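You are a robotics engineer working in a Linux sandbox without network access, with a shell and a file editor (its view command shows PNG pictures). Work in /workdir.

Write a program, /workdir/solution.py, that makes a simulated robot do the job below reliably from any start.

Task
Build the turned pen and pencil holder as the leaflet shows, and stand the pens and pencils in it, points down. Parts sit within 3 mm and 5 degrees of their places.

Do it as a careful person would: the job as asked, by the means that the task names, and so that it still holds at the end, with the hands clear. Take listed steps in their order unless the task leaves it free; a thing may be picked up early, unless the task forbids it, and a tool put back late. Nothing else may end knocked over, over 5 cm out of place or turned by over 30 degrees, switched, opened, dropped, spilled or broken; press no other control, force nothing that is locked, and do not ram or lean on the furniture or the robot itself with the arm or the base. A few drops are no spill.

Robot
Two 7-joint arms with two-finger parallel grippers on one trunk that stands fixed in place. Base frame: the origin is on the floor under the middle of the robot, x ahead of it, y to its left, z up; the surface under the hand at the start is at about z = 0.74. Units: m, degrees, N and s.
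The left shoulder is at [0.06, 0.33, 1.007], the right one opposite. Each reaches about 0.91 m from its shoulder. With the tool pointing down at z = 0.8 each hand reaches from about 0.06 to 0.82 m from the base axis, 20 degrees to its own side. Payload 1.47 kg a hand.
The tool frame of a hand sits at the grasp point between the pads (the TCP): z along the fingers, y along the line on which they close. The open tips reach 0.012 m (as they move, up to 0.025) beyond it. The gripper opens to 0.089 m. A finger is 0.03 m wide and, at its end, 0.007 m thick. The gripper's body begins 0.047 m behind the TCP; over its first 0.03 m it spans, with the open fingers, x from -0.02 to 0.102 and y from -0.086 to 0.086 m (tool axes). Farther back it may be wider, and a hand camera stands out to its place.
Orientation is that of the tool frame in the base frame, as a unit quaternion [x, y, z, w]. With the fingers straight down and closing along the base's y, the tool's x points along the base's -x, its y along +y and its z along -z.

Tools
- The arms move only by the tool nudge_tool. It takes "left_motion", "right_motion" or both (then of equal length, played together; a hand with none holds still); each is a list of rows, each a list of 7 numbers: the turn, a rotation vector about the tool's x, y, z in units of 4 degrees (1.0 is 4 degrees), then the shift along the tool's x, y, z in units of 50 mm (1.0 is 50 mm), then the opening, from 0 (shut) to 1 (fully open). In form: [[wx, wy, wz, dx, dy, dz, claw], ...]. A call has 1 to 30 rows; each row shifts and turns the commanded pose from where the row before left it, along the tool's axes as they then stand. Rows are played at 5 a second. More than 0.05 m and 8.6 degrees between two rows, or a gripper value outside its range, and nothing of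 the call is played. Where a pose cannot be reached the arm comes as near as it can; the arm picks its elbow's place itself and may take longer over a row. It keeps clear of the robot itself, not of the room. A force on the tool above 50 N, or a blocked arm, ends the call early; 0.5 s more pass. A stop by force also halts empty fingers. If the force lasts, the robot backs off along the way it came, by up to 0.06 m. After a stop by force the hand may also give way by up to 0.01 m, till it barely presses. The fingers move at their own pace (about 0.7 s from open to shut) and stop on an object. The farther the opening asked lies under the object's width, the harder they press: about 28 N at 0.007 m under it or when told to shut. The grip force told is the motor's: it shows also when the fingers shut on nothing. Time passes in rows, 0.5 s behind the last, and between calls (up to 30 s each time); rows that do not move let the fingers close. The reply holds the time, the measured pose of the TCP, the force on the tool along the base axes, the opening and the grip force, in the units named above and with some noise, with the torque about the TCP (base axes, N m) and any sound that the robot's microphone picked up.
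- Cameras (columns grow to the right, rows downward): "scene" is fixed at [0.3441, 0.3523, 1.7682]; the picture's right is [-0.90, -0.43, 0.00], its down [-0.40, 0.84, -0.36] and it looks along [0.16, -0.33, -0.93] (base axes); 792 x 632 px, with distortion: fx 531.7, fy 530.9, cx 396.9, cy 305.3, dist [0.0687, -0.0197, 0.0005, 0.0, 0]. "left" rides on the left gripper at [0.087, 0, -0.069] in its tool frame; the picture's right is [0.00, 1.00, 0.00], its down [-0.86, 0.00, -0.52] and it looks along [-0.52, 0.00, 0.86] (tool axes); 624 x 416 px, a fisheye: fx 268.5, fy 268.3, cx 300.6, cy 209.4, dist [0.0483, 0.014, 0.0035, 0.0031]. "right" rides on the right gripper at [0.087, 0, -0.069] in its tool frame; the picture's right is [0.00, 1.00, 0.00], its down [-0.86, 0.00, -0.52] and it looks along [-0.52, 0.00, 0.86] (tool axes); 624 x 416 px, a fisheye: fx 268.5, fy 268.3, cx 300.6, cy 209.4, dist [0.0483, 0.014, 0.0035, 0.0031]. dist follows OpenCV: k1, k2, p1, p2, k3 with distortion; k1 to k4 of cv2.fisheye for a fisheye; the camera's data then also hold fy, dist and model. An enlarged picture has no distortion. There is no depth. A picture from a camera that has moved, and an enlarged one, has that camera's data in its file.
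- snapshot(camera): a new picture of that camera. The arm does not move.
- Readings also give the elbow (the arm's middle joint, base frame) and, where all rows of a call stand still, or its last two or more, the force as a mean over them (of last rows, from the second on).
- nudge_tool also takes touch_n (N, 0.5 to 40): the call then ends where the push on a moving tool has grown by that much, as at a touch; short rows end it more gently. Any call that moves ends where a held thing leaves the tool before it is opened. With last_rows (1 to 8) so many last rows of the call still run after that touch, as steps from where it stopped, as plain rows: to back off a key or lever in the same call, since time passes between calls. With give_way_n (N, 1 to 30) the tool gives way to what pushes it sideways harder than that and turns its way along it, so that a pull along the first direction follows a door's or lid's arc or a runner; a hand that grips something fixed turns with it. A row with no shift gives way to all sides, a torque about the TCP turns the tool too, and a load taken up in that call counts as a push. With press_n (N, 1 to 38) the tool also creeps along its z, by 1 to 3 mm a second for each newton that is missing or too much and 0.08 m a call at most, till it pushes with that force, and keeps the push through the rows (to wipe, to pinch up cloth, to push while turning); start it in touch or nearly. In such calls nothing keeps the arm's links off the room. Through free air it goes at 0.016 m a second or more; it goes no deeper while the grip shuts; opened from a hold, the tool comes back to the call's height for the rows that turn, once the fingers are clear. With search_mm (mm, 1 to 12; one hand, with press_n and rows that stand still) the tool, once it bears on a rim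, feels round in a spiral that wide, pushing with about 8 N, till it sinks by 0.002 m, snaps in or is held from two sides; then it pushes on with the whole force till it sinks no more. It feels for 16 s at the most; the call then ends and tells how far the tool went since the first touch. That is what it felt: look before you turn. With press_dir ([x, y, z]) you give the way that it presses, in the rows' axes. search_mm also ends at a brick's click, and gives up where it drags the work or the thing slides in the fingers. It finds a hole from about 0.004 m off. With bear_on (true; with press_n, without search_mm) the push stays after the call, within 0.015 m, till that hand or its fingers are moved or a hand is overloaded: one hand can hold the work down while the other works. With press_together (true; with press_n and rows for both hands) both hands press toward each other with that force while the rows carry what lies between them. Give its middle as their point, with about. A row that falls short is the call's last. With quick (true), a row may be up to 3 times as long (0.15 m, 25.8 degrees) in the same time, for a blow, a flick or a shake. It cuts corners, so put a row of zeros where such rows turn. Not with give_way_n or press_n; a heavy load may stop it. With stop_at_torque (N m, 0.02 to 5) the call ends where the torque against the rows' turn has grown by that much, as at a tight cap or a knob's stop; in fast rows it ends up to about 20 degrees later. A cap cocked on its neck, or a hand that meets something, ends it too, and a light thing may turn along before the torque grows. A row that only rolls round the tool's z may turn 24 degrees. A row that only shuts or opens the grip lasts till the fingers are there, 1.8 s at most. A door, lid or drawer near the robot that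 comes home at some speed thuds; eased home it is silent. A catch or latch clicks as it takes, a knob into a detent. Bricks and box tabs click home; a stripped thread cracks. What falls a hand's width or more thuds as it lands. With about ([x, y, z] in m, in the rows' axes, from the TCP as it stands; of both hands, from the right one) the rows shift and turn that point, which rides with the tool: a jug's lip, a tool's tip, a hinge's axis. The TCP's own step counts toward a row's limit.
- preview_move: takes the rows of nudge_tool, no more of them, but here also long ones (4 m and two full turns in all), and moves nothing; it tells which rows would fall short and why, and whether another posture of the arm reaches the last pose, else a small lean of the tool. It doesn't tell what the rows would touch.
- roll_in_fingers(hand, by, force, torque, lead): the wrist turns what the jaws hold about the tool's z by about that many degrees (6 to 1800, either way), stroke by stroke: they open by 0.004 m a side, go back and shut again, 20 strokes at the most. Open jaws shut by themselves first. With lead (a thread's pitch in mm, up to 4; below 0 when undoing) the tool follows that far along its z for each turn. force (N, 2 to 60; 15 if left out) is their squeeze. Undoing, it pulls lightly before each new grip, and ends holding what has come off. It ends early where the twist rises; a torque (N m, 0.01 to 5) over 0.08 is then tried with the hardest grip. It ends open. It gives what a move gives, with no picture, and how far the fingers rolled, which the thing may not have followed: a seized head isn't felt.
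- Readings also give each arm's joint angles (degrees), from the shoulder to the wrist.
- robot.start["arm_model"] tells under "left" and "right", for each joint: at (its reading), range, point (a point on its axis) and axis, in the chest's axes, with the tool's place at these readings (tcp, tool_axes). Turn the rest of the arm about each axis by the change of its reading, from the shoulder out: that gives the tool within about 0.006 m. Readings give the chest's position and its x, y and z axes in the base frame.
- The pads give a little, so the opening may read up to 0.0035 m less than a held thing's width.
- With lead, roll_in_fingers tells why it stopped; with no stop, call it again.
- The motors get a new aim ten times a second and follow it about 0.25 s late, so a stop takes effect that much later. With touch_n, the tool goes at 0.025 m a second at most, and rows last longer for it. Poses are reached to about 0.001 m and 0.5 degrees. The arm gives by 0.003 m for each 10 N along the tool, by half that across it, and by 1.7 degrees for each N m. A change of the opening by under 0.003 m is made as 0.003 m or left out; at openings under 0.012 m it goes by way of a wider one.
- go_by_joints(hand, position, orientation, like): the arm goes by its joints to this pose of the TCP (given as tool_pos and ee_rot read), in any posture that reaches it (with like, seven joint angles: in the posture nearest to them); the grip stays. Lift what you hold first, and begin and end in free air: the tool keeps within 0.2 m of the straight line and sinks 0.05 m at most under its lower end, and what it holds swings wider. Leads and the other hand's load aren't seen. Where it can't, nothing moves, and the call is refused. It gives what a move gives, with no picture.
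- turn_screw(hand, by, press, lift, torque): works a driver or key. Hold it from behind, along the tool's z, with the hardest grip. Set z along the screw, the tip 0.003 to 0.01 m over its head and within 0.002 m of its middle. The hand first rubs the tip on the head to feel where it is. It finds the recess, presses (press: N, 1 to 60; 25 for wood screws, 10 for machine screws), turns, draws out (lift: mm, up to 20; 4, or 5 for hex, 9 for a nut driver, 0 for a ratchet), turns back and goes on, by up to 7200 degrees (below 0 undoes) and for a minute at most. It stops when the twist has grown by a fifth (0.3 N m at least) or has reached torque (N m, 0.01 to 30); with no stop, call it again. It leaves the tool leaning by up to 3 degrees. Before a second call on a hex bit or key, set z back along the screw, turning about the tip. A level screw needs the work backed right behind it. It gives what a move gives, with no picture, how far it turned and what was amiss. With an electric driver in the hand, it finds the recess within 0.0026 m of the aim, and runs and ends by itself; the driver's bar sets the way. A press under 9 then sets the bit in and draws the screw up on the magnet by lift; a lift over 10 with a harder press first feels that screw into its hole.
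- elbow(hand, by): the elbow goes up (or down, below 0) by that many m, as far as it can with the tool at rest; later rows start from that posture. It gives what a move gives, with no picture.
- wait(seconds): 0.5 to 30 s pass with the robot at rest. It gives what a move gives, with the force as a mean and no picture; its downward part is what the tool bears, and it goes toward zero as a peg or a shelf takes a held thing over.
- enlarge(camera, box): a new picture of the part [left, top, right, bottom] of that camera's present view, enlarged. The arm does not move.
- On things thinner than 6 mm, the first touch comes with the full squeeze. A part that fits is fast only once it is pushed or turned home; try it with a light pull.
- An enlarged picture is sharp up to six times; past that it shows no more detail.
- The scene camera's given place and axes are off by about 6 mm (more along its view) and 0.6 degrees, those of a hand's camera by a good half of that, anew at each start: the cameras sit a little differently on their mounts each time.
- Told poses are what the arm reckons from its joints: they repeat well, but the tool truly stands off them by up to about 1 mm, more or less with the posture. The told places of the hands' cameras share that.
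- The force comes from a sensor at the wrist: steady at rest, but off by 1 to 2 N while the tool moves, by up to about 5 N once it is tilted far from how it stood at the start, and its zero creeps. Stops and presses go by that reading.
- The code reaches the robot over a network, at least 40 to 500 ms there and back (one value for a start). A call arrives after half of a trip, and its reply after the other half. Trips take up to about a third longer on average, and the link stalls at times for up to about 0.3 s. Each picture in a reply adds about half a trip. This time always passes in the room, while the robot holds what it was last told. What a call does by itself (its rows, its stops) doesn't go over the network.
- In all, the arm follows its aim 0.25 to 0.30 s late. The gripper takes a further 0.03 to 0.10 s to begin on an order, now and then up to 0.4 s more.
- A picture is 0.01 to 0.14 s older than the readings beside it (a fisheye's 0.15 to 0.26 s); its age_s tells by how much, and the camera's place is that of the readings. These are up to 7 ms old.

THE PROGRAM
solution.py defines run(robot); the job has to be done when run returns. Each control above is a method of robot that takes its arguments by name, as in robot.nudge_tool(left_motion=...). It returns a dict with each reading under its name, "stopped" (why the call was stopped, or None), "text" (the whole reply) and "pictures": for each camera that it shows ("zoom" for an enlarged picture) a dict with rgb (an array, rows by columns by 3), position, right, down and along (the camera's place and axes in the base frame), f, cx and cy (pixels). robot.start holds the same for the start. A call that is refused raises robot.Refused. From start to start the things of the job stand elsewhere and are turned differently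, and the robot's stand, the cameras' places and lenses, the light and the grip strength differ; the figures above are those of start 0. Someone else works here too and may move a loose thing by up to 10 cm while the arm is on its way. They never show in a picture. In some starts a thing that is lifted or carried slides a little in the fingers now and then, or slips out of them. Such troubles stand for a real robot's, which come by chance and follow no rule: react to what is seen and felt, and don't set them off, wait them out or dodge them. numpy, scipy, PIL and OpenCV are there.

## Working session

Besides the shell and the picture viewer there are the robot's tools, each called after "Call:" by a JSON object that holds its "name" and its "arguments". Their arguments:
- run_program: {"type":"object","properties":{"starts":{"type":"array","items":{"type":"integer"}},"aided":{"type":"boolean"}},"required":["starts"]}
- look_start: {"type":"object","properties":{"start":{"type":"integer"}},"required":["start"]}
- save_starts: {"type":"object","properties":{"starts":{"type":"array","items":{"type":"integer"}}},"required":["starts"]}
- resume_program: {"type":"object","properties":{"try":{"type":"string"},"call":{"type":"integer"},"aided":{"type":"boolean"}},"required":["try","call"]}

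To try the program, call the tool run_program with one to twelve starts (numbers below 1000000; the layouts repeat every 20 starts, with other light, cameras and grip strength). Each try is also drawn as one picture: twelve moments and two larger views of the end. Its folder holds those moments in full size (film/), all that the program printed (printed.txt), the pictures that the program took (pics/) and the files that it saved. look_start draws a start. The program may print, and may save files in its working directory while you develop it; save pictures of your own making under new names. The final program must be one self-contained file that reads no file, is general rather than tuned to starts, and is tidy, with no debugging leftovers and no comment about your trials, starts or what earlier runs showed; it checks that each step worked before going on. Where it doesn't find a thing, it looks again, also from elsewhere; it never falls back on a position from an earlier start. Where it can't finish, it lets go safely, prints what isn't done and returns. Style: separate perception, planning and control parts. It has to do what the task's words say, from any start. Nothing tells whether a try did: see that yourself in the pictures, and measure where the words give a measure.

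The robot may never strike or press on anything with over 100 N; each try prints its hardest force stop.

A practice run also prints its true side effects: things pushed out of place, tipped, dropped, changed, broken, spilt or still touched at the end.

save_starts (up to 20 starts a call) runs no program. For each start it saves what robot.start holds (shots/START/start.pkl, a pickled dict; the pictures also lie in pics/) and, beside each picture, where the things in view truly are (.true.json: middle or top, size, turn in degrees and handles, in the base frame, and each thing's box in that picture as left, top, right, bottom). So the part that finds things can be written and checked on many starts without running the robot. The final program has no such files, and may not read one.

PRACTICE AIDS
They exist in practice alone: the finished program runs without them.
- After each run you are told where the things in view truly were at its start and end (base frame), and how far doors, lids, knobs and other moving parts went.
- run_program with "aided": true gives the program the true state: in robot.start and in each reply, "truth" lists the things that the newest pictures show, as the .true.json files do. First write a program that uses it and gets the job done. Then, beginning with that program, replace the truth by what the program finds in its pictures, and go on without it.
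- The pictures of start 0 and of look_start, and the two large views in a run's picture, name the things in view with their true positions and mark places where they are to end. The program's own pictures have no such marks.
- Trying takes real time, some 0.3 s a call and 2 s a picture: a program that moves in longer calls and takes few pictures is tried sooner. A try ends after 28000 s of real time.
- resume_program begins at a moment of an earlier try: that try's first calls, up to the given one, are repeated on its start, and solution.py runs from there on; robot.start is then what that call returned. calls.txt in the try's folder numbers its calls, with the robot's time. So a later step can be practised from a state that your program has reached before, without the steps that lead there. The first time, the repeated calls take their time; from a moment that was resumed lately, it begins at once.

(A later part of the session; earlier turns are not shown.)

```bash
cd /workdir; cat runs/014_start0/exp.txt | cut -c1-600
```

```text
d 233mm dq 108  3.0s [-0.3  0.  -0.4] [-0.2  0.3 -0.1] 0.15 [-0.  -0.   0.1 -0.1  0.   0.1 -0.1] None
ol_pos: [0.4492, 0.111, 1.0134]
left_ee_rot: [0.0, 1.0, 0.0, 0.0]
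left_contact_force: [-0.1, 0.2, 0.0]
left_wrist_torque: [-0.04, -0.01, -0.01]
left_grip_width: 0.0887
left_grasp_force: 0.1
left_joint angles: [27.1, -5.9, 2.1, 115.8, 0.2, 70.1, -150.8]
left_elbow: [0.079, 0.318, 1.3041]
right_tool_pos: [0.4197, -0.47, 1.0996]
right_ee_rot: [0.966, 0.0, 0.257, -0.001]
right_contact_force: [0.0, 0.1, -0.1]
right_wrist_torque: [-0.01, -0.02, -0.01]
right_grip_width: 0.0887
right_grasp_force: 0.0
right_joint angles: [-22.1, -39.3, -4.4, 139.7, 12.4, 53.1, -31.3]
right_elbow: [-0.0762, -0.279, 1.267]
chest position: [0.0, 0.0, 1.007]
chest axes: [[1.0, 0.0, 0.0], [0.0, 1.0, 0.0], [0.0, 0.0, 1.0]]
d 156mm dq 17  1.5s [-0.1  0.4 -0.3] [-0.2  0.4 -0.3] 0.27 [ 0.4  0.1 -0.4 -0.1 -0.3  0.   0.5] None
d 111mm dq 16  1.3s [-0.2 -0.3 -0.4] [ 0.  -0.6  0.1] 0.26 [-0.1  0.  -0.2 -0.   0.3  0.1 -0.4] None
d 123mm dq 21  2.2s [-0.2  0.2 -0.3] [-0.2  0.2 -0.3] 0.13 [-0.3 -0.   0.4  0.   0.2 -0.2 -0.2] None
d 36mm dq 5  1.0s [ 0.3 -0.3 -0.5] [ 0.1 -0.7 -0.3] 0.15 [-2.7  0.   2.6  0.1  0.7 -0.2 -0.6] None
d 6mm dq 3  0.9s [ 0.1 -0.9 -0.4] [ 0.2 -1.1 -0.3] 0.15 [-3.1 -0.   3.   0.1  0.7 -0.2 -0.7] None
d 1mm dq 99  2.9s [-0.4 -0.9  0.3] [-0.5 -1.   0.2] 0.20 [-10.8  -0.2  10.8   0.1   0.2   0.   -0.3] None
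d 1mm dq 48  2.1s [-0.1 -1.   0.5] [-0.2 -1.1  0.4] 0.26 [-4.1 -0.1  4.1  0.1 -0.1  0.4 -0. ] None
d 40mm dq 93  3.5s [ 0.3  0.7 -0.3] [ 0.4  0.6 -0.2] 0.26 [ 0.3  0.2 -0.2 -0.1  0.2 -0.   0. ] None
d 1mm dq 174  4.4s [-0.1  0.5  0. ] [0.  0.3 0. ] 0.13 [-2.5  0.1  2.6 -0.1 -0.4 -0.1  0.5] None
d 129mm dq 44  1.8s [0.6 0.1 0.3] [0.2 0.2 0.1] 0.16 [ 0.7 -0.1 -0.8  0.   0.3 -0.   0.2] None
d 0mm dq 181  4.5s [0.2 0.3 0.5] [0.2 0.4 0.5] 0.38 [-5.3  0.1  5.  -0.2  1.4  0.1 -1.2] None
d 200mm dq 44  1.8s [ 0.2 -0.3 -0.1] [ 0.2  0.5 -0.3] 0.18 [-0.4  0.2  0.6 -0.3 -0.4  0.3  0.2] None
every row is in reach ['stopped', 'text', 'every row is in reach', 'truth', 'pictures']
right hand would fall short: row 1, 2, 3 (row 1: the arm is stretched; short by 0.006 m and 0.0 degrees; no clear posture reaches the last pose from here) ['stopped', 'text', 'right hand would fall short', 'truth', 'pictures']
```

```bash
cd /workdir && ls . src dev runs && cat src/00_head.py src/10_models.py
```

```text
.:
dev
pics
runs
shots
solution.py
src
start0

dev:
a.png
b.png
build.py
bundle.pkl
bundle.py
c.png
collect1.py
core0.py
core1.py
exp1.py
ims.pkl
kin.py
lay.py
lib0.py
mos.py
mounts0.pkl
prof0.py
rec.py
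refit.py
shapes1.py
sol.py
sviews.pkl
t1.py
t10.py
t11.py
t12.py
t13.py
t14.py
t15.py
t16.py
t17.py
t18.py
t19.py
t2.py
t3.py
t4.py
t5.py
t6.py
t7.py
t8.py
t9.py
util.py
views.pkl

runs:
002_start0
003_start0
004_start0
005_start0
006_start0
007_start20
008_start21
008_start22
008_start23
008_start24
008_start25
008_start26
008_start28
008_start30
008_start33
008_start34
008_start38
008_start39
009_start0
010_start0
011_start0
012_start0
013_start1
013_start2
013_start3
013_start4
013_start5
013_start6
013_start7
013_start8
014_start0

src:
00_head.py
10_models.py
20_perception.py
30_planning.py
40_control.py
"""Builds the turned pen and pencil holder and stands the pens and pencils in it.

The file has four parts: models of the things and of the hand, perception, planning and control.
Lengths are in metres and angles in degrees; sizes written with MM are in millimetres.
"""
import itertools
from dataclasses import dataclass, field

import cv2
import numpy as np
from scipy.spatial.transform import Rotation

MM = 0.001
X, Y, Z = np.eye(3)
HANDS = ("left", "right")


def turn(axis, degrees):
    return Rotation.from_rotvec(np.radians(degrees) * np.asarray(axis, float)).as_matrix()


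def unit(vectors):
    return vectors / (np.linalg.norm(vectors, axis=-1, keepdims=True) + 1e-12)


def heading(vector):
    return float(np.degrees(np.arctan2(vector[1], vector[0])))


def wrap(degrees, period=360.0):
    return (degrees + period / 2) % period - period / 2


def level_distance(a, b):
    return float(np.hypot(a[0] - b[0], a[1] - b[1]))


class Pose:
    """A rigid transform: calling it carries points from its own frame into the outer one."""

    def __init__(self, p=(0, 0, 0), R=None):
        self.p = np.array(p, float)
        self.R = np.eye(3) if R is None else np.array(R, float)

    def __call__(self, points):
        return np.asarray(points) @ self.R.T + self.p

    def __matmul__(self, other):
        return Pose(self(other.p), self.R @ other.R)

    def inverse(self):
        return Pose(-self.R.T @ self.p, self.R.T)

    def shifted(self, shift):
        return Pose(self.p + shift, self.R)

    def toward(self, other, share):
        twist = Rotation.from_matrix(self.R.T @ other.R).as_rotvec()
        return Pose(self.p + share * (other.p - self.p), self.R @ Rotation.from_rotvec(share * twist).as_matrix())

    def angle_to(self, other):
        return float(np.degrees(Rotation.from_matrix(self.R.T @ other.R).magnitude()))

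    @property
    def yaw(self):
        return heading(self.R[:, 0])

    @property
    def lean(self):
        return float(np.degrees(np.arccos(np.clip(self.R[2, 2], -1, 1))))


def upright(position, yaw=0.0):
    return Pose(position, turn(Z, yaw))


# ======================================================================================================================
# Models. Every shape has its origin in the middle of its underside and z along its axis.
# ======================================================================================================================

TABLE = 0.74


def circle(radius, height, centre=(0, 0), count=None):
    """Points and tangents of a level circle."""
    angles = np.linspace(0, 2 * np.pi, count or int(12 + 1.6 * radius), endpoint=False) + radius + height
    outward = np.stack([np.cos(angles), np.sin(angles), 0 * angles], 1)
    return np.array([*centre, height]) + radius * outward, np.cross(Z, outward)


def segment(start, end, count):
    """Points and tangents of a straight line, its ends left out."""
    points = np.linspace(start, end, count + 2)[1:-1]
    return points, np.tile(unit(np.subtract(end, start)), (count, 1))


def lattice(low, high, pitch):
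    """Points that fill a box."""
    axes = [np.linspace(a, b, int(np.ceil((b - a) / pitch)) + 1) for a, b in zip(low, high)]
    return np.stack(np.meshgrid(*axes), -1).reshape(-1, len(axes))


class Shape:
    """A solid, described in millimetres by contains() and curves(), and bounded by a sphere."""
    middle, extent = np.zeros(3), 0.0

    def hides(self, pose, points, eye):
        """Which of the points lie behind this solid as seen from the eye."""
        local = pose.inverse()
        start = local(points) / MM
        way = unit(local(eye) / MM - start)
        nearest = ((self.middle - start) * way).sum(1)
        half_chord = np.sqrt(np.maximum(self.extent ** 2 - ((self.middle - start) ** 2).sum(1) + nearest ** 2, 0))
        enter, leave = np.maximum(nearest - half_chord, 0.6), nearest + half_chord
        hit = leave > enter
        along = enter[hit, None] + (leave - enter)[hit, None] * np.linspace(0, 1, 70) ** 1.4
        hit[hit] = self.contains(start[hit, None] + along[..., None] * way[hit, None]).any(1)
        return hit

    def edges(self, pose, eye, blockers=()):
        """The points and tangents of the edges that can be seen from the eye."""
        points, tangents = map(np.concatenate, zip(*self.curves(pose.inverse()(eye) / MM)))
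        points, tangents = pose(points * MM), tangents @ pose.R.T
        for shape, place in [(self, pose), *blockers]:
            seen = ~shape.hides(place, points, eye)
            points, tangents = points[seen], tangents[seen]
        return points, tangents


class Turned(Shape):
    """A solid of revolution. The profile lists (radius, height) and a third entry where a crease shows."""
    CELLS_PER_MM = 5

    def __init__(self, profile):
        self.profile = np.array([corner[:2] for corner in profile], float)
        self.creases = [corner[:2] for corner in profile if len(corner) > 2]
        self.radius, self.height = self.profile.max(0)
        self.middle, self.extent = Z * self.height / 2, np.hypot(self.radius, self.height / 2)
        self.section = np.zeros((int(self.height + 3) * self.CELLS_PER_MM, int(self.radius + 3) * self.CELLS_PER_MM), np.uint8)
        cv2.fillPoly(self.section, [np.round((self.profile + [0, 1]) * self.CELLS_PER_MM).astype(np.int32)], 1)
        self.section = cv2.erode(self.section, np.ones((3, 3), np.uint8))

    def contains(self, points):
        cells = np.stack([points[..., 2] + 1, np.hypot(points[..., 0], points[..., 1])], -1) * self.CELLS_PER_MM
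        cells = np.clip(cells + 0.5, 0, np.array(self.section.shape) - 1).astype(int)
        return self.section[cells[..., 0], cells[..., 1]] > 0

    def curves(self, eye):
        curves = [circle(*crease) for crease in self.creases]
        for low, high in zip(self.profile, self.profile[1:]):
            widening, rise = high - low
            if rise < 2.5:
                continue
            cosine = (low[0] + widening / rise * (eye[2] - low[1])) / max(np.hypot(eye[0], eye[1]), 1e-6)
            for side in (1, -1) if abs(cosine) < 0.95 else ():
                plane = np.array([turn(Z, heading(eye) + side * np.degrees(np.arccos(cosine))) @ X, Z])
                curves.append(segment(low @ plane, high @ plane, int(rise / 3) + 1))
        return curves

    def spheres(self):
        """Points with radii (in the fourth column) that stand for the solid when clearance is reckoned."""
        if self.radius < 10:
            return np.array([[0, 0, z, self.radius] for z in np.linspace(0, self.height - self.radius / 2, 28)])
        rings = [circle(self.radius, z, count=36)[0] for z in np.linspace(5, self.height, int(self.height / 9) + 1)]
        return np.pad(np.concatenate(rings), ((0, 0), (0, 1)))


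class DrilledTop(Turned):
    """The top with its knob and six holes; a big hole lies on its x axis."""
    FACE, CHAMFER, BIG, SMALL, PITCH_RADIUS = 22.0, 1.2, 6.05, 4.45, 21.2

    def __init__(self):
        super().__init__([(0, 0), (30.5, 0, 1), (30.5, 14), (38.45, 14, 1), (38.45, 16.8, 1), (35.2, 21.2), (30, 22),
                          (6.2, 22, 1), (7.5, 26.4), (7.5, 35.5, 1), (5, 39, 1), (0, 39)])
        self.holes = [((turn(Z, 60 * k) @ X)[:2] * self.PITCH_RADIUS, self.SMALL if k % 2 else self.BIG) for k in range(6)]

    def contains(self, points):
        solid = super().contains(points)
        flare = np.clip(points[..., 2] - self.FACE + self.CHAMFER, 0, self.CHAMFER) + 0.3
        for centre, radius in self.holes:
            solid &= np.linalg.norm(points[..., :2] - centre, axis=-1) > radius + flare
        return solid

    def curves(self, eye):
        mouth = [(self.CHAMFER, self.FACE), (0, self.FACE - self.CHAMFER), (0, 0)]
        return super().curves(eye) + [circle(r + wider, z, centre) for centre, r in self.holes for wider, z in mouth]

    def spheres(self):
        disc = np.concatenate([circle(r, z, count=int(r))[0] for r, z in [(38.5, 14), (38.5, 18), (33, 22), (14, 22)]])
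        return np.concatenate([np.pad(disc, ((0, 0), (0, 1))), [[0, 0, z, 7.5] for z in (26, 29, 32.5)]])


class DeskBase(Shape):
    """The rounded board; its x axis runs from the big recess to the small one."""
    HALF, CORNER, CHAMFER, FLOOR = np.array([95.0, 55.0]), 45.4, 3.0, 13.0
    BIG, SMALL = (-38.0, 25.45), (52.0, 17.4)
    radius, height, middle, extent = 95.0, 20.0, Z * 10, 98.0

    def contains(self, points):
        beyond = np.linalg.norm(np.maximum(np.abs(points[..., :2]) - self.HALF + self.CORNER, 0), axis=-1)
        z = points[..., 2]
        solid = (z < self.height - 0.2) & (beyond < self.CORNER - 0.3 - np.maximum(z - self.height + self.CHAMFER, 0))
        for x, radius in (self.BIG, self.SMALL):
            wall = radius + 0.3 + np.maximum(z - self.height + 1.55, 0)
            solid &= (z < self.FLOOR - 0.3) | (np.hypot(points[..., 0] - x, points[..., 1]) > wall)
        return solid

    def contour(self, inset, height):
        long, short = self.HALF - self.CORNER
        angles = np.radians(np.r_[0, np.linspace(0, 90, 14), [90] * 9])
        outward = np.stack([np.cos(angles), np.sin(angles), 0 * angles], 1)
        spine = np.stack([np.r_[[long] * 15, np.linspace(0.9, 0.05, 9) * long], np.r_[short / 3, [short] * 23], 0 * angles], 1)
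        quarters = [np.array([sx, sy, 1]) for sx in (1, -1) for sy in (1, -1)]
        points = np.concatenate([(spine + outward * (self.CORNER - inset) + Z * height) * q for q in quarters])
        return points, np.concatenate([np.cross(Z, outward * q) for q in quarters])

    def curves(self, eye):
        mouth = [(1.55, self.height), (0, self.height - 1.6), (0, self.FLOOR)]
        recesses = [circle(r + wider, z, (x, 0)) for x, r in (self.BIG, self.SMALL) for wider, z in mouth]
        return recesses + [self.contour(self.CHAMFER, self.height), self.contour(0, self.height - self.CHAMFER)]

    def spheres(self):
        points = np.concatenate([self.contour(inset, self.height)[0][::step] for inset, step in [(0, 1), (20, 3), (40, 6)]])
        return np.pad(points, ((0, 0), (0, 1)))


class Rack(Shape):
    """The block in which the pens and pencils stand in a row along its x axis."""
    HALF, FLOOR = np.array([125.0, 28.0, 25.0]), 6.0
    radius, height, middle, extent = 128.0, 50.0, Z * 25, 131.0

    def contains(self, points):
        return (np.abs(points - self.middle) < self.HALF - 0.3).all(-1)

    def curves(self, eye):
        corners = np.array([(1, 1, 0), (-1, 1, 0), (-1, -1, 0), (1, -1, 0), (1, 1, 0)]) * self.HALF
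        return [segment(a + Z * z, b + Z * z, int(np.linalg.norm(a - b) / 6))
                for a, b in zip(corners, corners[1:]) for z in (0, self.height)]

    def spheres(self):
        return np.pad(lattice(self.middle - self.HALF * [1, 1, 0], self.middle + self.HALF, 14), ((0, 0), (0, 1)))


class Leaflet(Shape):
    """A sheet that leans back on its stand; its lower edge runs along y."""
    HALF_WIDTH, SLOPE = 210.0, np.tan(np.radians(27))
    radius, height, middle, extent = 210.0, 265.0, np.zeros(3), 0.0

    def contains(self, points):
        return np.zeros(points.shape[:-1], bool)

    def at(self, y, z):
        return np.stack(np.broadcast_arrays(z * self.SLOPE, y, z), -1)

    def curves(self, eye):
        half = self.HALF_WIDTH
        return [segment(self.at(-half, 1), self.at(half, 1), 60),
                *(segment(self.at(y, 0), self.at(y, 150), 25) for y in (half, -half))]

    def spheres(self):
        sheet = self.at(*lattice((-self.HALF_WIDTH, 0), (self.HALF_WIDTH, self.height), 18).T)
        return np.pad(np.concatenate([sheet, sheet[::3] + X * 60]), ((0, 0), (0, 1)), constant_values=4)


class Gripper(Shape):
    """The hand at one opening, as boxes in the tool frame."""
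    FULL_OPENING, HALF_PAD = 89.0, 16.0
    middle, extent = np.array([0.0, 0.0, -20.0]), 85.0

    def __init__(self, opening):
        self.half, self.tip = opening / 2, self.tip_at(opening)
        half, tip = self.half, self.tip
        knuckle_y, knuckle_z = (np.interp(opening, [0, 27, 53, 89], v) for v in ([53, 66, 77, 88], [-40, -47, -55, -72]))
        finger = [(16, half, half + 7, tip - 40, tip), (8, half + 7, half + 14, tip - 45, tip - 10),
                  (12, half + 4, half + 22, tip - 56, tip - 39), (12, 0, half + 38, tip - 72, tip - 58),
                  (12, 0, knuckle_y, -110, knuckle_z)]
        boxes = [((-x, side * y0, z0), (x, side * y1, z1)) for x, y0, y1, z0, z1 in finger for side in (1, -1)]
        boxes += [((-26, -54, -75), (26, 54, -47)), ((-38, -54, -155), (38, 54, -75)), ((-38, -38, -280), (38, 38, -155)),
                  ((-58, -25, -120), (-30, 25, -82)), ((75, -15, -102), (112, 15, -64)), ((36, -15, -135), (100, 15, -95))]
        boxes = np.array(boxes, float)
        self.centres, self.halves = boxes.mean(1), np.abs(boxes[:, 1] - boxes[:, 0]) / 2
        signs = np.array(list(itertools.product((1, -1), repeat=3)))
        self.corners = self.centres[:, None] + self.halves[:, None] * signs

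    @staticmethod
    def tip_at(opening):
        """How far the finger tips reach beyond the TCP; they swing on links 55 mm long."""
        return np.sqrt(55 ** 2 - (opening / 2 - 9) ** 2) - 30.04

    def distance(self, points):
        outside = np.abs(points[..., None, :] - self.centres) - self.halves
        return (np.linalg.norm(np.maximum(outside, 0), axis=-1) + np.minimum(outside.max(-1), 0)).min(-1)

    def contains(self, points):
        return (np.abs(points[..., None, :] - self.centres[:6]) < self.halves[:6]).all(-1).any(-1)

    def silhouette(self):
        """The fingers' outline as the hand camera sees it: points, tangents and the side on which it is bright."""
        lines = [((15.41, 2, -1.55), (15.41, 7, -1.55), 6, 1), ((15.79, 7.04, -0.5), (16.02, 7.09, -12), 10, 1),
                 ((14, 0.1, -1.09), (-12, 0.1, -1.09), 14, -1), ((-14.45, 0.08, -4), (-14.45, 0.08, -33), 16, -1),
                 ((7.84, 14.05, -12), (7.96, 14.07, -33), 14, 1), ((6.84, 9.5, -10.05), (6.77, 13, -10.12), 5, 1)]
        root, pieces = np.array([0, self.half, self.tip]), []
        for (start, end, count, bright), side in itertools.product(lines, (1, -1)):
            points, tangents = segment((root + start) * [1, side, 1], (root + end) * [1, side, 1], count)
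            pieces.append((points * MM, tangents, np.full(count, bright * side)))
        return tuple(map(np.concatenate, zip(*pieces)))


@dataclass(frozen=True)
class Material:
    """A colour relative to the table's: its hue, its least saturation and the range of its brightness."""
    hue: float
    hue_width: float
    saturation: float
    brightness: tuple
    blur: float = 0.2   # of the ends of that range


MAPLE = Material(-65, 13, 0.12, (-0.7, 1.0))
WALNUT = Material(-33, 14, 0.08, (-1.4, -0.2))
CHERRY = Material(-36, 10, 0.24, (-0.9, 0.3))
PADAUK = Material(-8, 12, 0.25, (-1.2, 0.3))
PURPLE = Material(40, 25, 0.25, (-1.4, 0.2))
GREEN = Material(-140, 28, 0.25, (-1.4, 0.2))
PAPER = Material(0, np.inf, -0.2, (0.1, 2.0), 1.0)


@dataclass(frozen=True, eq=False)
class Kind:
    """A sort of part, and how it is held (millimetres)."""
    name: str
    shape: Shape
    material: Material
    shoulder: float = 0.0      # height of the face that comes to rest on the part below
    width: float = 0.0         # across the place where it is gripped
    opening: float = 0.0       # of the fingers on their way down to it
    grip_height: float = 0.0   # of the pads' lowest corner
    period: float = 0.0        # it looks the same after this turn about its axis; 0 if after any

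    @property
    def slender(self):
        return self.shape.radius < 10

    @property
    def release(self):
        """The opening at which the fingers let go of it."""
        return min(self.width + (6 if self.slender else 10), Gripper.FULL_OPENING)


def rebate(height):
    return [(40, height - 0.5, 1), (39.4, height), (36.6, height, 1), (35.35, height - 1.15, 1),
            (35.35, height - 5.4, 1), (31, height - 5.4, 1)]


SPIGOT = [(31, 0, 1), (34.7, 0, 1), (34.7, 5), (39.4, 5), (40, 5.6, 1)]
BASE = Kind("desk base", DeskBase(), WALNUT, period=360)
FOOT = Kind("cup foot", Turned([(0, 0), (25, 0, 1), (25, 7), (35.8, 7), (38.3, 8.8, 1), (39.5, 15), (38, 21), (40, 27),
                                *rebate(41), (30.9, 19.9, 1), (29.2, 17), (0, 17)]), MAPLE, 7, 80, 89, 25)
WALNUT_BAND = Kind("walnut band", Turned(SPIGOT + rebate(16)), WALNUT, 5, 80, 89, 5.5)
TALL_RING = Kind("tall maple ring", Turned(SPIGOT + rebate(35)), MAPLE, 5, 80, 89, 18)
RED_BAND = Kind("red band", Turned(SPIGOT + rebate(16)), PADAUK, 5, 80, 89, 5.5)
RIM = Kind("grooved cup rim", Turned(SPIGOT + [(40, 22.5, 1), (39.4, 23), (32.5, 23, 1), (31, 21.65, 1)]), MAPLE, 5, 80, 89, 7)
TOP = Kind("drilled top", DrilledTop(), WALNUT, 14, 15, 40, 23.5, period=120)
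DISH = Kind("paper clip dish", Turned([(0, 0), (17, 0, 1), (17, 7), (24, 7), (28, 9.3, 1), (28, 24, 1), (27, 25, 1),
                                       (24.45, 25, 1), (23.5, 15, 1), (0, 10)]), CHERRY, 7, 56, 72, 10.5)
PEN = Kind("pen", Turned([(0, 0), (0.5, 0), (3.9, 16, 1), (5, 30, 1), (5.3, 45), (5.3, 74.5, 1), (5.3, 79, 1), (5.3, 125),
                          (4.8, 140, 1), (4.4, 143, 1), (2.1, 145, 1), (0, 145)]), PURPLE, 0, 10.7, 28, 122)
PENCIL = Kind("pencil", Turned([(0, 0), (0.3, 0), (3.88, 20, 1), (3.88, 148, 1), (3.88, 158.2, 1), (3.03, 160, 1), (0, 160)]),
              GREEN, 0, 7.5, 24, 139)
STACK = (FOOT, WALNUT_BAND, TALL_RING, RED_BAND, RIM, TOP)
STEPS = (*STACK, DISH, PEN, PEN, PEN, PENCIL, PENCIL, PENCIL)

HOLDER_DEPTH = sum(k.shape.height - k.shoulder for k in STACK[:-1]) + FOOT.shoulder + DrilledTop.FACE - TOP.shoulder - 17
RACK = Kind("rack", Rack(), MAPLE, period=180)
LEAFLET = Kind("leaflet", Leaflet(), PAPER, period=360)
```

```bash
cd /workdir && cat src/20_perception.py
```

```text
# ======================================================================================================================
# Perception
# ======================================================================================================================

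def sample(image, pixels):
    """The image's values at these places, interpolated."""
    flat = np.asarray(pixels, np.float32).reshape(-1, 2)
    padded = np.pad(flat, ((0, -len(flat) % 256 + 256), (0, 0))).reshape(-1, 256, 2)
    values = cv2.remap(image, padded, None, cv2.INTER_LINEAR, borderMode=cv2.BORDER_REPLICATE)
    return values.reshape(-1, *image.shape[2:])[:len(flat)].reshape(pixels.shape[:-1] + image.shape[2:])


def camera_pose(picture):
    axes = np.array([picture["right"], picture["down"], picture["along"]], float).T
    return Pose(picture["position"], Rotation.from_matrix(axes).as_matrix())


class Lens:
    """A hand camera's fisheye, or the plain perspective of an enlarged picture."""

    def __init__(self, picture):
        self.focal = np.array([picture["f"], picture.get("fy", picture["f"])], float)
        self.centre = np.array([picture["cx"], picture["cy"]], float)
        self.size = np.array(np.shape(picture["rgb"])[1::-1])
        self.fisheye = [*picture["dist"][::-1], 1] if picture.get("model") == "fisheye" else None

    def project(self, points):
        across, depth = points[..., :2], points[..., 2:]
        if self.fisheye is None:
            return across / np.maximum(depth, MM) * self.focal + self.centre
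        angle = np.arctan2(np.linalg.norm(across, axis=-1, keepdims=True), depth)
        return unit(across) * angle * np.polyval(self.fisheye, angle ** 2) * self.focal + self.centre


class View:
    """A picture, the camera's pose, and the solids known to stand in the way."""

    def __init__(self, picture, pose, blockers=()):
        self.lens, self.pose, self.blockers = Lens(picture), pose, list(blockers)
        self.rgb = cv2.GaussianBlur(np.asarray(picture["rgb"], np.float32), (0, 0), 0.7)

    def change_frame(self, frame):
        """From now on the view takes and gives places in this frame."""
        self.pose = frame.inverse() @ self.pose
        self.blockers = [(shape, frame.inverse() @ pose) for shape, pose in self.blockers]

    def project(self, points):
        return self.lens.project(self.pose.inverse()(points))

    def shows(self, pixels):
        return ((pixels > 4) & (pixels < self.lens.size - 5)).all(-1)

    def pixels_per_mm(self, point):
        return self.lens.focal[0] * MM / np.linalg.norm(point - self.pose.p)


# ---- Fitting a model's edges to the edges in pictures ----------------------------------------------------------------

@dataclass
class Fit:
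    pose: Pose
    quality: float   # share of the model's edges that the pictures bear out, weighted by contrast
    count: int       # of the edge points in view


def edge_candidates(view, points, tangents, bright_side, pivot, reach):
    """For each model point, the strongest edges across it within reach (mm).

    Returns how the point moves across its edge with the six motions of the model (mm per m or radian),
    the edges' offsets (mm), their weights and the size of a pixel (mm)."""
    pixels = view.project(points)
    shown = view.shows(pixels)
    points, tangents, bright_side, pixels = points[shown], tangents[shown], bright_side[shown], pixels[shown]
    scale = view.pixels_per_mm(points.mean(0) if len(points) else pivot)
    along = unit(view.project(points + 1e-4 * tangents) - pixels)
    across = np.stack([along[:, 1], -along[:, 0]], 1)
    steps = np.arange(-1, 2) if not len(points) else np.arange(-int(reach * scale) - 6, int(reach * scale) + 7)
    strip = pixels[:, None, None] + steps[:, None, None] * across[:, None, None] + np.linspace(-3, 3, 5)[:, None] * along[:, None, None]
    colours = sample(view.rgb, strip).mean(2)
    change = colours[:, 2:] - colours[:, :-2]
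    slope = np.linalg.norm(change, axis=2)
    before, at, after = slope[:, :-2], slope[:, 1:-1], slope[:, 2:]
    wanted = (at >= before) & (at > after) & (change[:, 1:-1].sum(2) * bright_side[:, None] >= 0)
    contrast = np.where(wanted, at / (np.linalg.norm(colours[:, 2:-2], axis=2) + 30), 0)
    offsets = steps[2:-2] + np.clip((before - after) / np.minimum(2 * (before - 2 * at + after), -1e-6), -1, 1)
    best = np.argsort(-contrast, 1)[:, :8]
    contrast, offsets = np.take_along_axis(contrast, best, 1), np.take_along_axis(offsets, best, 1)
    shift = np.stack([((view.project(points + 1e-4 * axis) - pixels) * across).sum(1) / 1e-4 for axis in (X, Y, Z)], 1)
    motion = np.hstack([shift, np.cross(points - pivot, shift)])
    return motion / scale, offsets / scale, contrast / (contrast + 0.06), np.full(len(points), 1 / scale)


def best_motion(motion, offsets, weights, pixel, spread, reach):
    """The motion within the spread that lays most model points on edges: a random search that narrows down."""
    rng = np.random.default_rng(0)
    trials = rng.uniform(-1, 1, (2500, 6)) * spread
    trials[0] = 0
    bins = np.linspace(-reach, reach, 241)
    for share in (0.12, 0.06, 0.03, 0.015):
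        width = np.maximum(0.8 * share * reach, np.maximum(0.25, 0.7 * pixel))[:, None, None]
        support = (weights[:, :, None] * np.exp(-0.5 * ((bins - offsets[:, :, None]) / width) ** 2)).max(1)
        index = np.clip((trials @ motion.T + reach) / (bins[1] - bins[0]) + 0.5, 0, len(bins) - 1).astype(int)
        leaders = trials[np.argsort(-support[np.arange(len(motion)), index].mean(1))[:25]]
        trials = np.concatenate([leaders, np.repeat(leaders, 30, 0) + rng.normal(size=(750, 6)) * spread * share])
    return leaders[0]


def align(views, edges, pose, shift, twist=(0, 0, 0), pivot=(0, 0, 0), search=True):
    """Moves a model by about shift (mm) and twist (degrees, about the pivot) until its edges lie on those in the views.

    edges(view, pose) gives the model's points, tangents and bright sides (0 where unknown)."""
    spread = np.r_[np.broadcast_to(shift, 3) * MM, np.radians(np.broadcast_to(twist, 3))]
    travelled, fit = np.zeros(6), Fit(pose, 0.0, 0)

    def candidates(reach):
        found = [edge_candidates(view, *edges(view, pose), pose(pivot), reach) for view in views]
        found = [f for f in found if len(f[0])]
        return [np.concatenate(column) for column in zip(*found)] if sum(len(f[0]) for f in found) >= 15 else None

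    def moved(step):
        about, rotation = pose(pivot), Rotation.from_rotvec(step[3:]).as_matrix()
        return Pose(rotation @ (pose.p - about) + about + step[:3], rotation @ pose.R)

    for share in (1, 0.35) if search else ():
        reach = share * (1.3 * spread[:3].max() / MM + 60 * spread[3:].max()) + 1
        found = candidates(reach)
        if found is None:
            return fit
        step = best_motion(*found, share * spread, reach)
        pose, travelled = moved(step), travelled + step
    for tolerance in (0.4, 0.25, 0.25):
        found = candidates(1.0)
        if found is None:
            return fit
        motion, offsets, weights, pixel = found
        width, step, scaled = np.maximum(tolerance, 0.7 * pixel), np.zeros(6), motion * spread
        for _ in range(6):
            errors = offsets - (motion @ step)[:, None]
            support = weights * np.exp(-0.5 * (errors / width[:, None]) ** 2)
            error, support = errors[np.arange(len(errors)), support.argmax(1)], support.max(1)
            weight = support / (2 * width) ** 2
            pull = scaled.T @ (weight * error) - (travelled + step) / np.maximum(spread, 1e-12)
            step += spread * np.linalg.solve((scaled.T * weight) @ scaled + np.eye(6), pull)
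        pose, travelled = moved(step), travelled + step
    return Fit(pose, float(support.mean()), len(support))


def locate(views, shape, pose, shift, twist=(0, 0, 0), pivot=None, search=True):
    """Fits a shape that is thought to be near this pose."""
    def edges(view, place):
        points, tangents = shape.edges(place, view.pose.p, view.blockers)
        return points, tangents, np.zeros(len(points))

    return align(views, edges, pose, shift, twist, shape.middle * MM if pivot is None else pivot, search)


def calibrate_mount(mount, shots):
    """The camera's true pose in the tool frame, from pictures of the fingers given as (picture, opening)."""
    outlines = {View(picture, mount): Gripper(opening).silhouette() for picture, opening in shots}

    def edges(view, pose):
        points, tangents, bright_side = outlines[view]
        return pose(points), tangents @ pose.R.T, bright_side

    fit = align(outlines, edges, Pose(), 12, pivot=mount.p)
    fit = align(outlines, edges, fit.pose, 3, 0.3, pivot=mount.p, search=False)
    return Fit(fit.pose.inverse() @ mount, fit.quality, fit.count)


# ---- Finding things on the table by their colours --------------------------------------------------------------------

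def likeness(material, rgb, table_colour):
    """From 0 to 1, how well each colour suits the material. A negative saturation is an upper limit."""
    level = np.log(rgb + 8) - np.log(np.float32(table_colour) + 8)
    red, blue, brightness = level[..., 0] - level[..., 1], level[..., 2] - level[..., 1], level.mean(-1)
    hue = np.exp(-0.5 * (wrap(np.degrees(np.arctan2(blue, red)) - material.hue) / material.hue_width) ** 2)
    saturation = np.clip(0.5 + 1.5 * (np.hypot(red, blue) - abs(material.saturation)) / material.saturation, 0, 1)
    darkest, brightest = material.brightness
    return hue * saturation * np.clip(0.5 + np.minimum(brightness - darkest, brightest - brightness) / material.blur, 0, 1)


class TableMap:
    """Wide views laid over each other in level planes, in which each material's places can be searched."""
    CELL, ORIGIN, CELLS = 2.5, np.array([0.18, -0.68]), (340, 560)

    def __init__(self, views):
        self.views = views
        self.grid = np.stack(np.meshgrid(*map(np.arange, self.CELLS), indexing="ij"), -1) * self.CELL * MM + self.ORIGIN
        self.masks = [self.free_pixels(view) for view in views]
        self.table_colours = [self.table_colour(view, mask) for view, mask in zip(views, self.masks)]
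        self.planes, self.images = {}, {}

    @staticmethod
    def free_pixels(view):
        """1 where the view shows the room, 0 on the own hand and outside the lens's circle."""
        mask = np.zeros(view.rgb.shape[:2], np.float32)
        cv2.circle(mask, np.round(view.lens.centre).astype(int), int(1.15 * view.lens.focal[0]), 1, -1)
        gripper, tool = view.blockers[0]
        for corners in gripper.corners[:11]:
            cv2.fillConvexPoly(mask, cv2.convexHull(view.project(tool(corners * MM)).astype(np.int32)), 0)
        return cv2.erode(mask, np.ones((7, 7), np.uint8), borderValue=0)

    @staticmethod
    def table_colour(view, mask):
        points = np.pad(lattice((0.35, -0.35), (0.8, 0.45), 0.01), ((0, 0), (0, 1)), constant_values=TABLE)
        pixels = view.project(points)
        free = sample(mask, pixels) > 0.5
        return np.median(sample(view.rgb, pixels[free]) if free.sum() > 50 else view.rgb[mask > 0], 0)

    def layer(self, material, height):
        """How much the plane at this height (mm) over the table looks like the material."""
        if height not in self.planes:
            points = np.dstack([self.grid, np.full(self.CELLS, TABLE + height * MM)])
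            self.planes[height] = []
            for view, mask in zip(self.views, self.masks):
                pixels = view.project(points).astype(np.float32)
                steepness = np.maximum(unit(view.pose.p - points)[..., 2], 0).astype(np.float32)
                self.planes[height].append((pixels, sample(mask, pixels) * steepness ** 2))
        if material not in self.images:
            self.images[material] = [likeness(material, v.rgb, c) for v, c in zip(self.views, self.table_colours)]
        total = sum(sample(image, pixels) * weight for image, (pixels, weight) in zip(self.images[material], self.planes[height]))
        return total / (sum(weight for _, weight in self.planes[height]) + 0.05)

    def search(self, pattern, yaws=(0,), count=1, apart=30, near=None):
        """The best places, as (score, pose), for a pattern of (material, height, points, weight).

        They lie at least apart mm from each other and, if near is given as (point, mm), that close to the point."""
        layers = [self.layer(material, height) for material, height, _, _ in pattern]
        best, best_yaw = np.full(self.CELLS, -np.inf, np.float32), np.zeros(self.CELLS)
        for yaw in yaws:
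            score = 0
            for layer, (_, _, points, weight) in zip(layers, pattern):
                cells = np.round(points[:, :2] @ turn(Z, yaw)[:2, :2].T / self.CELL).astype(int)
                half = np.abs(cells).max()
                kernel = np.zeros((2 * half + 1,) * 2, np.float32)
                np.add.at(kernel, tuple((cells + half).T), weight / len(cells))
                score = score + cv2.filter2D(layer, -1, kernel, borderType=cv2.BORDER_CONSTANT)
            best_yaw[score > best] = yaw
            best = np.maximum(best, score)
        if near is not None:
            best[np.linalg.norm(self.grid - near[0][:2], axis=-1) > near[1] * MM] = -np.inf
        places = []
        for _ in range(count):
            cell = np.unravel_index(best.argmax(), self.CELLS)
            places.append((float(best[cell]), upright([*self.grid[cell], TABLE], best_yaw[cell])))
            best[np.linalg.norm(self.grid - self.grid[cell], axis=-1) < apart * MM] = -np.inf
        return places


def annulus(inner, outer):
    points = lattice((-outer, -outer), (outer, outer), 1.25)
    radius = np.linalg.norm(points, axis=1)
    return points[(radius >= inner) & (radius <= outer)]


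def standing_pattern(kind):
    """Where a thing that stands upright shows its material, and where it doesn't."""
    shape, material, height = kind.shape, kind.material, kind.shape.height
    if kind is LEAFLET:
        across = np.linspace(-1, 1, 170) * shape.HALF_WIDTH
        sides = [(material, z, shape.at(np.array([-1, 1]) * (shape.HALF_WIDTH + out), z), weight)
                 for z in (35, 65) for out, weight in [(-7, 0.5), (10, -0.5)]]
        return [(material, 0, shape.at(across, 0) + X * back, weight) for back, weight in [(5, 1.5), (-9, -1.5)]] + sides
    if kind is RACK:
        around = lattice((-140, -42), (140, 42), 2.5)
        inside, outside = (np.abs(around) < shape.HALF[:2] - 3).all(1), (np.abs(around) > shape.HALF[:2] + 5).any(1)
        return [(material, 50, around[inside], 1), (material, 50, around[outside], -0.8)]
    if kind is BASE:
        return [(material, 16, shape.contour(inset, 0)[0], weight) for inset, weight in [(5, 0.6), (25, 0.4), (-8, -0.8)]]
    if kind is TOP:
        return [(material, 16, annulus(28, 37), 0.7), (MAPLE, 35, annulus(0, 5), 0.3), (material, 16, annulus(44, 50), -0.7)]
    if kind is DISH:
        return [(material, 23, annulus(0, 27), 1), (material, 23, annulus(33, 39), -1)]
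    if kind.slender:
        shaft = [(material, z, points, weight) for z in (65, 95, 120, 140)
                 for points, weight in [(annulus(0, 2), 0.25), (annulus(12, 16), -0.25)]]
        return shaft + [(RACK.material, 50, annulus(10, 20), 0.25)]
    return [(material, height, annulus(33, 39), 1), (material, height, annulus(45, 51), -0.7),
            (material, 16, annulus(0, 12), 0.15 if kind is FOOT else -0.3)]


def recognise(views, kind, pose):
    """Fits a part that stands on the table at about this pose, turned in any way its pattern leaves open."""
    yaws = {BASE: (0, 180), TOP: range(0, 120, 15)}.get(kind, (0,))
    fits = [locate(views, kind.shape, pose @ upright((0, 0, 0), yaw), (8, 8, 1.5), (0, 0, 9 if kind.period else 0)) for yaw in yaws]
    return max(fits, key=lambda fit: fit.quality)
```

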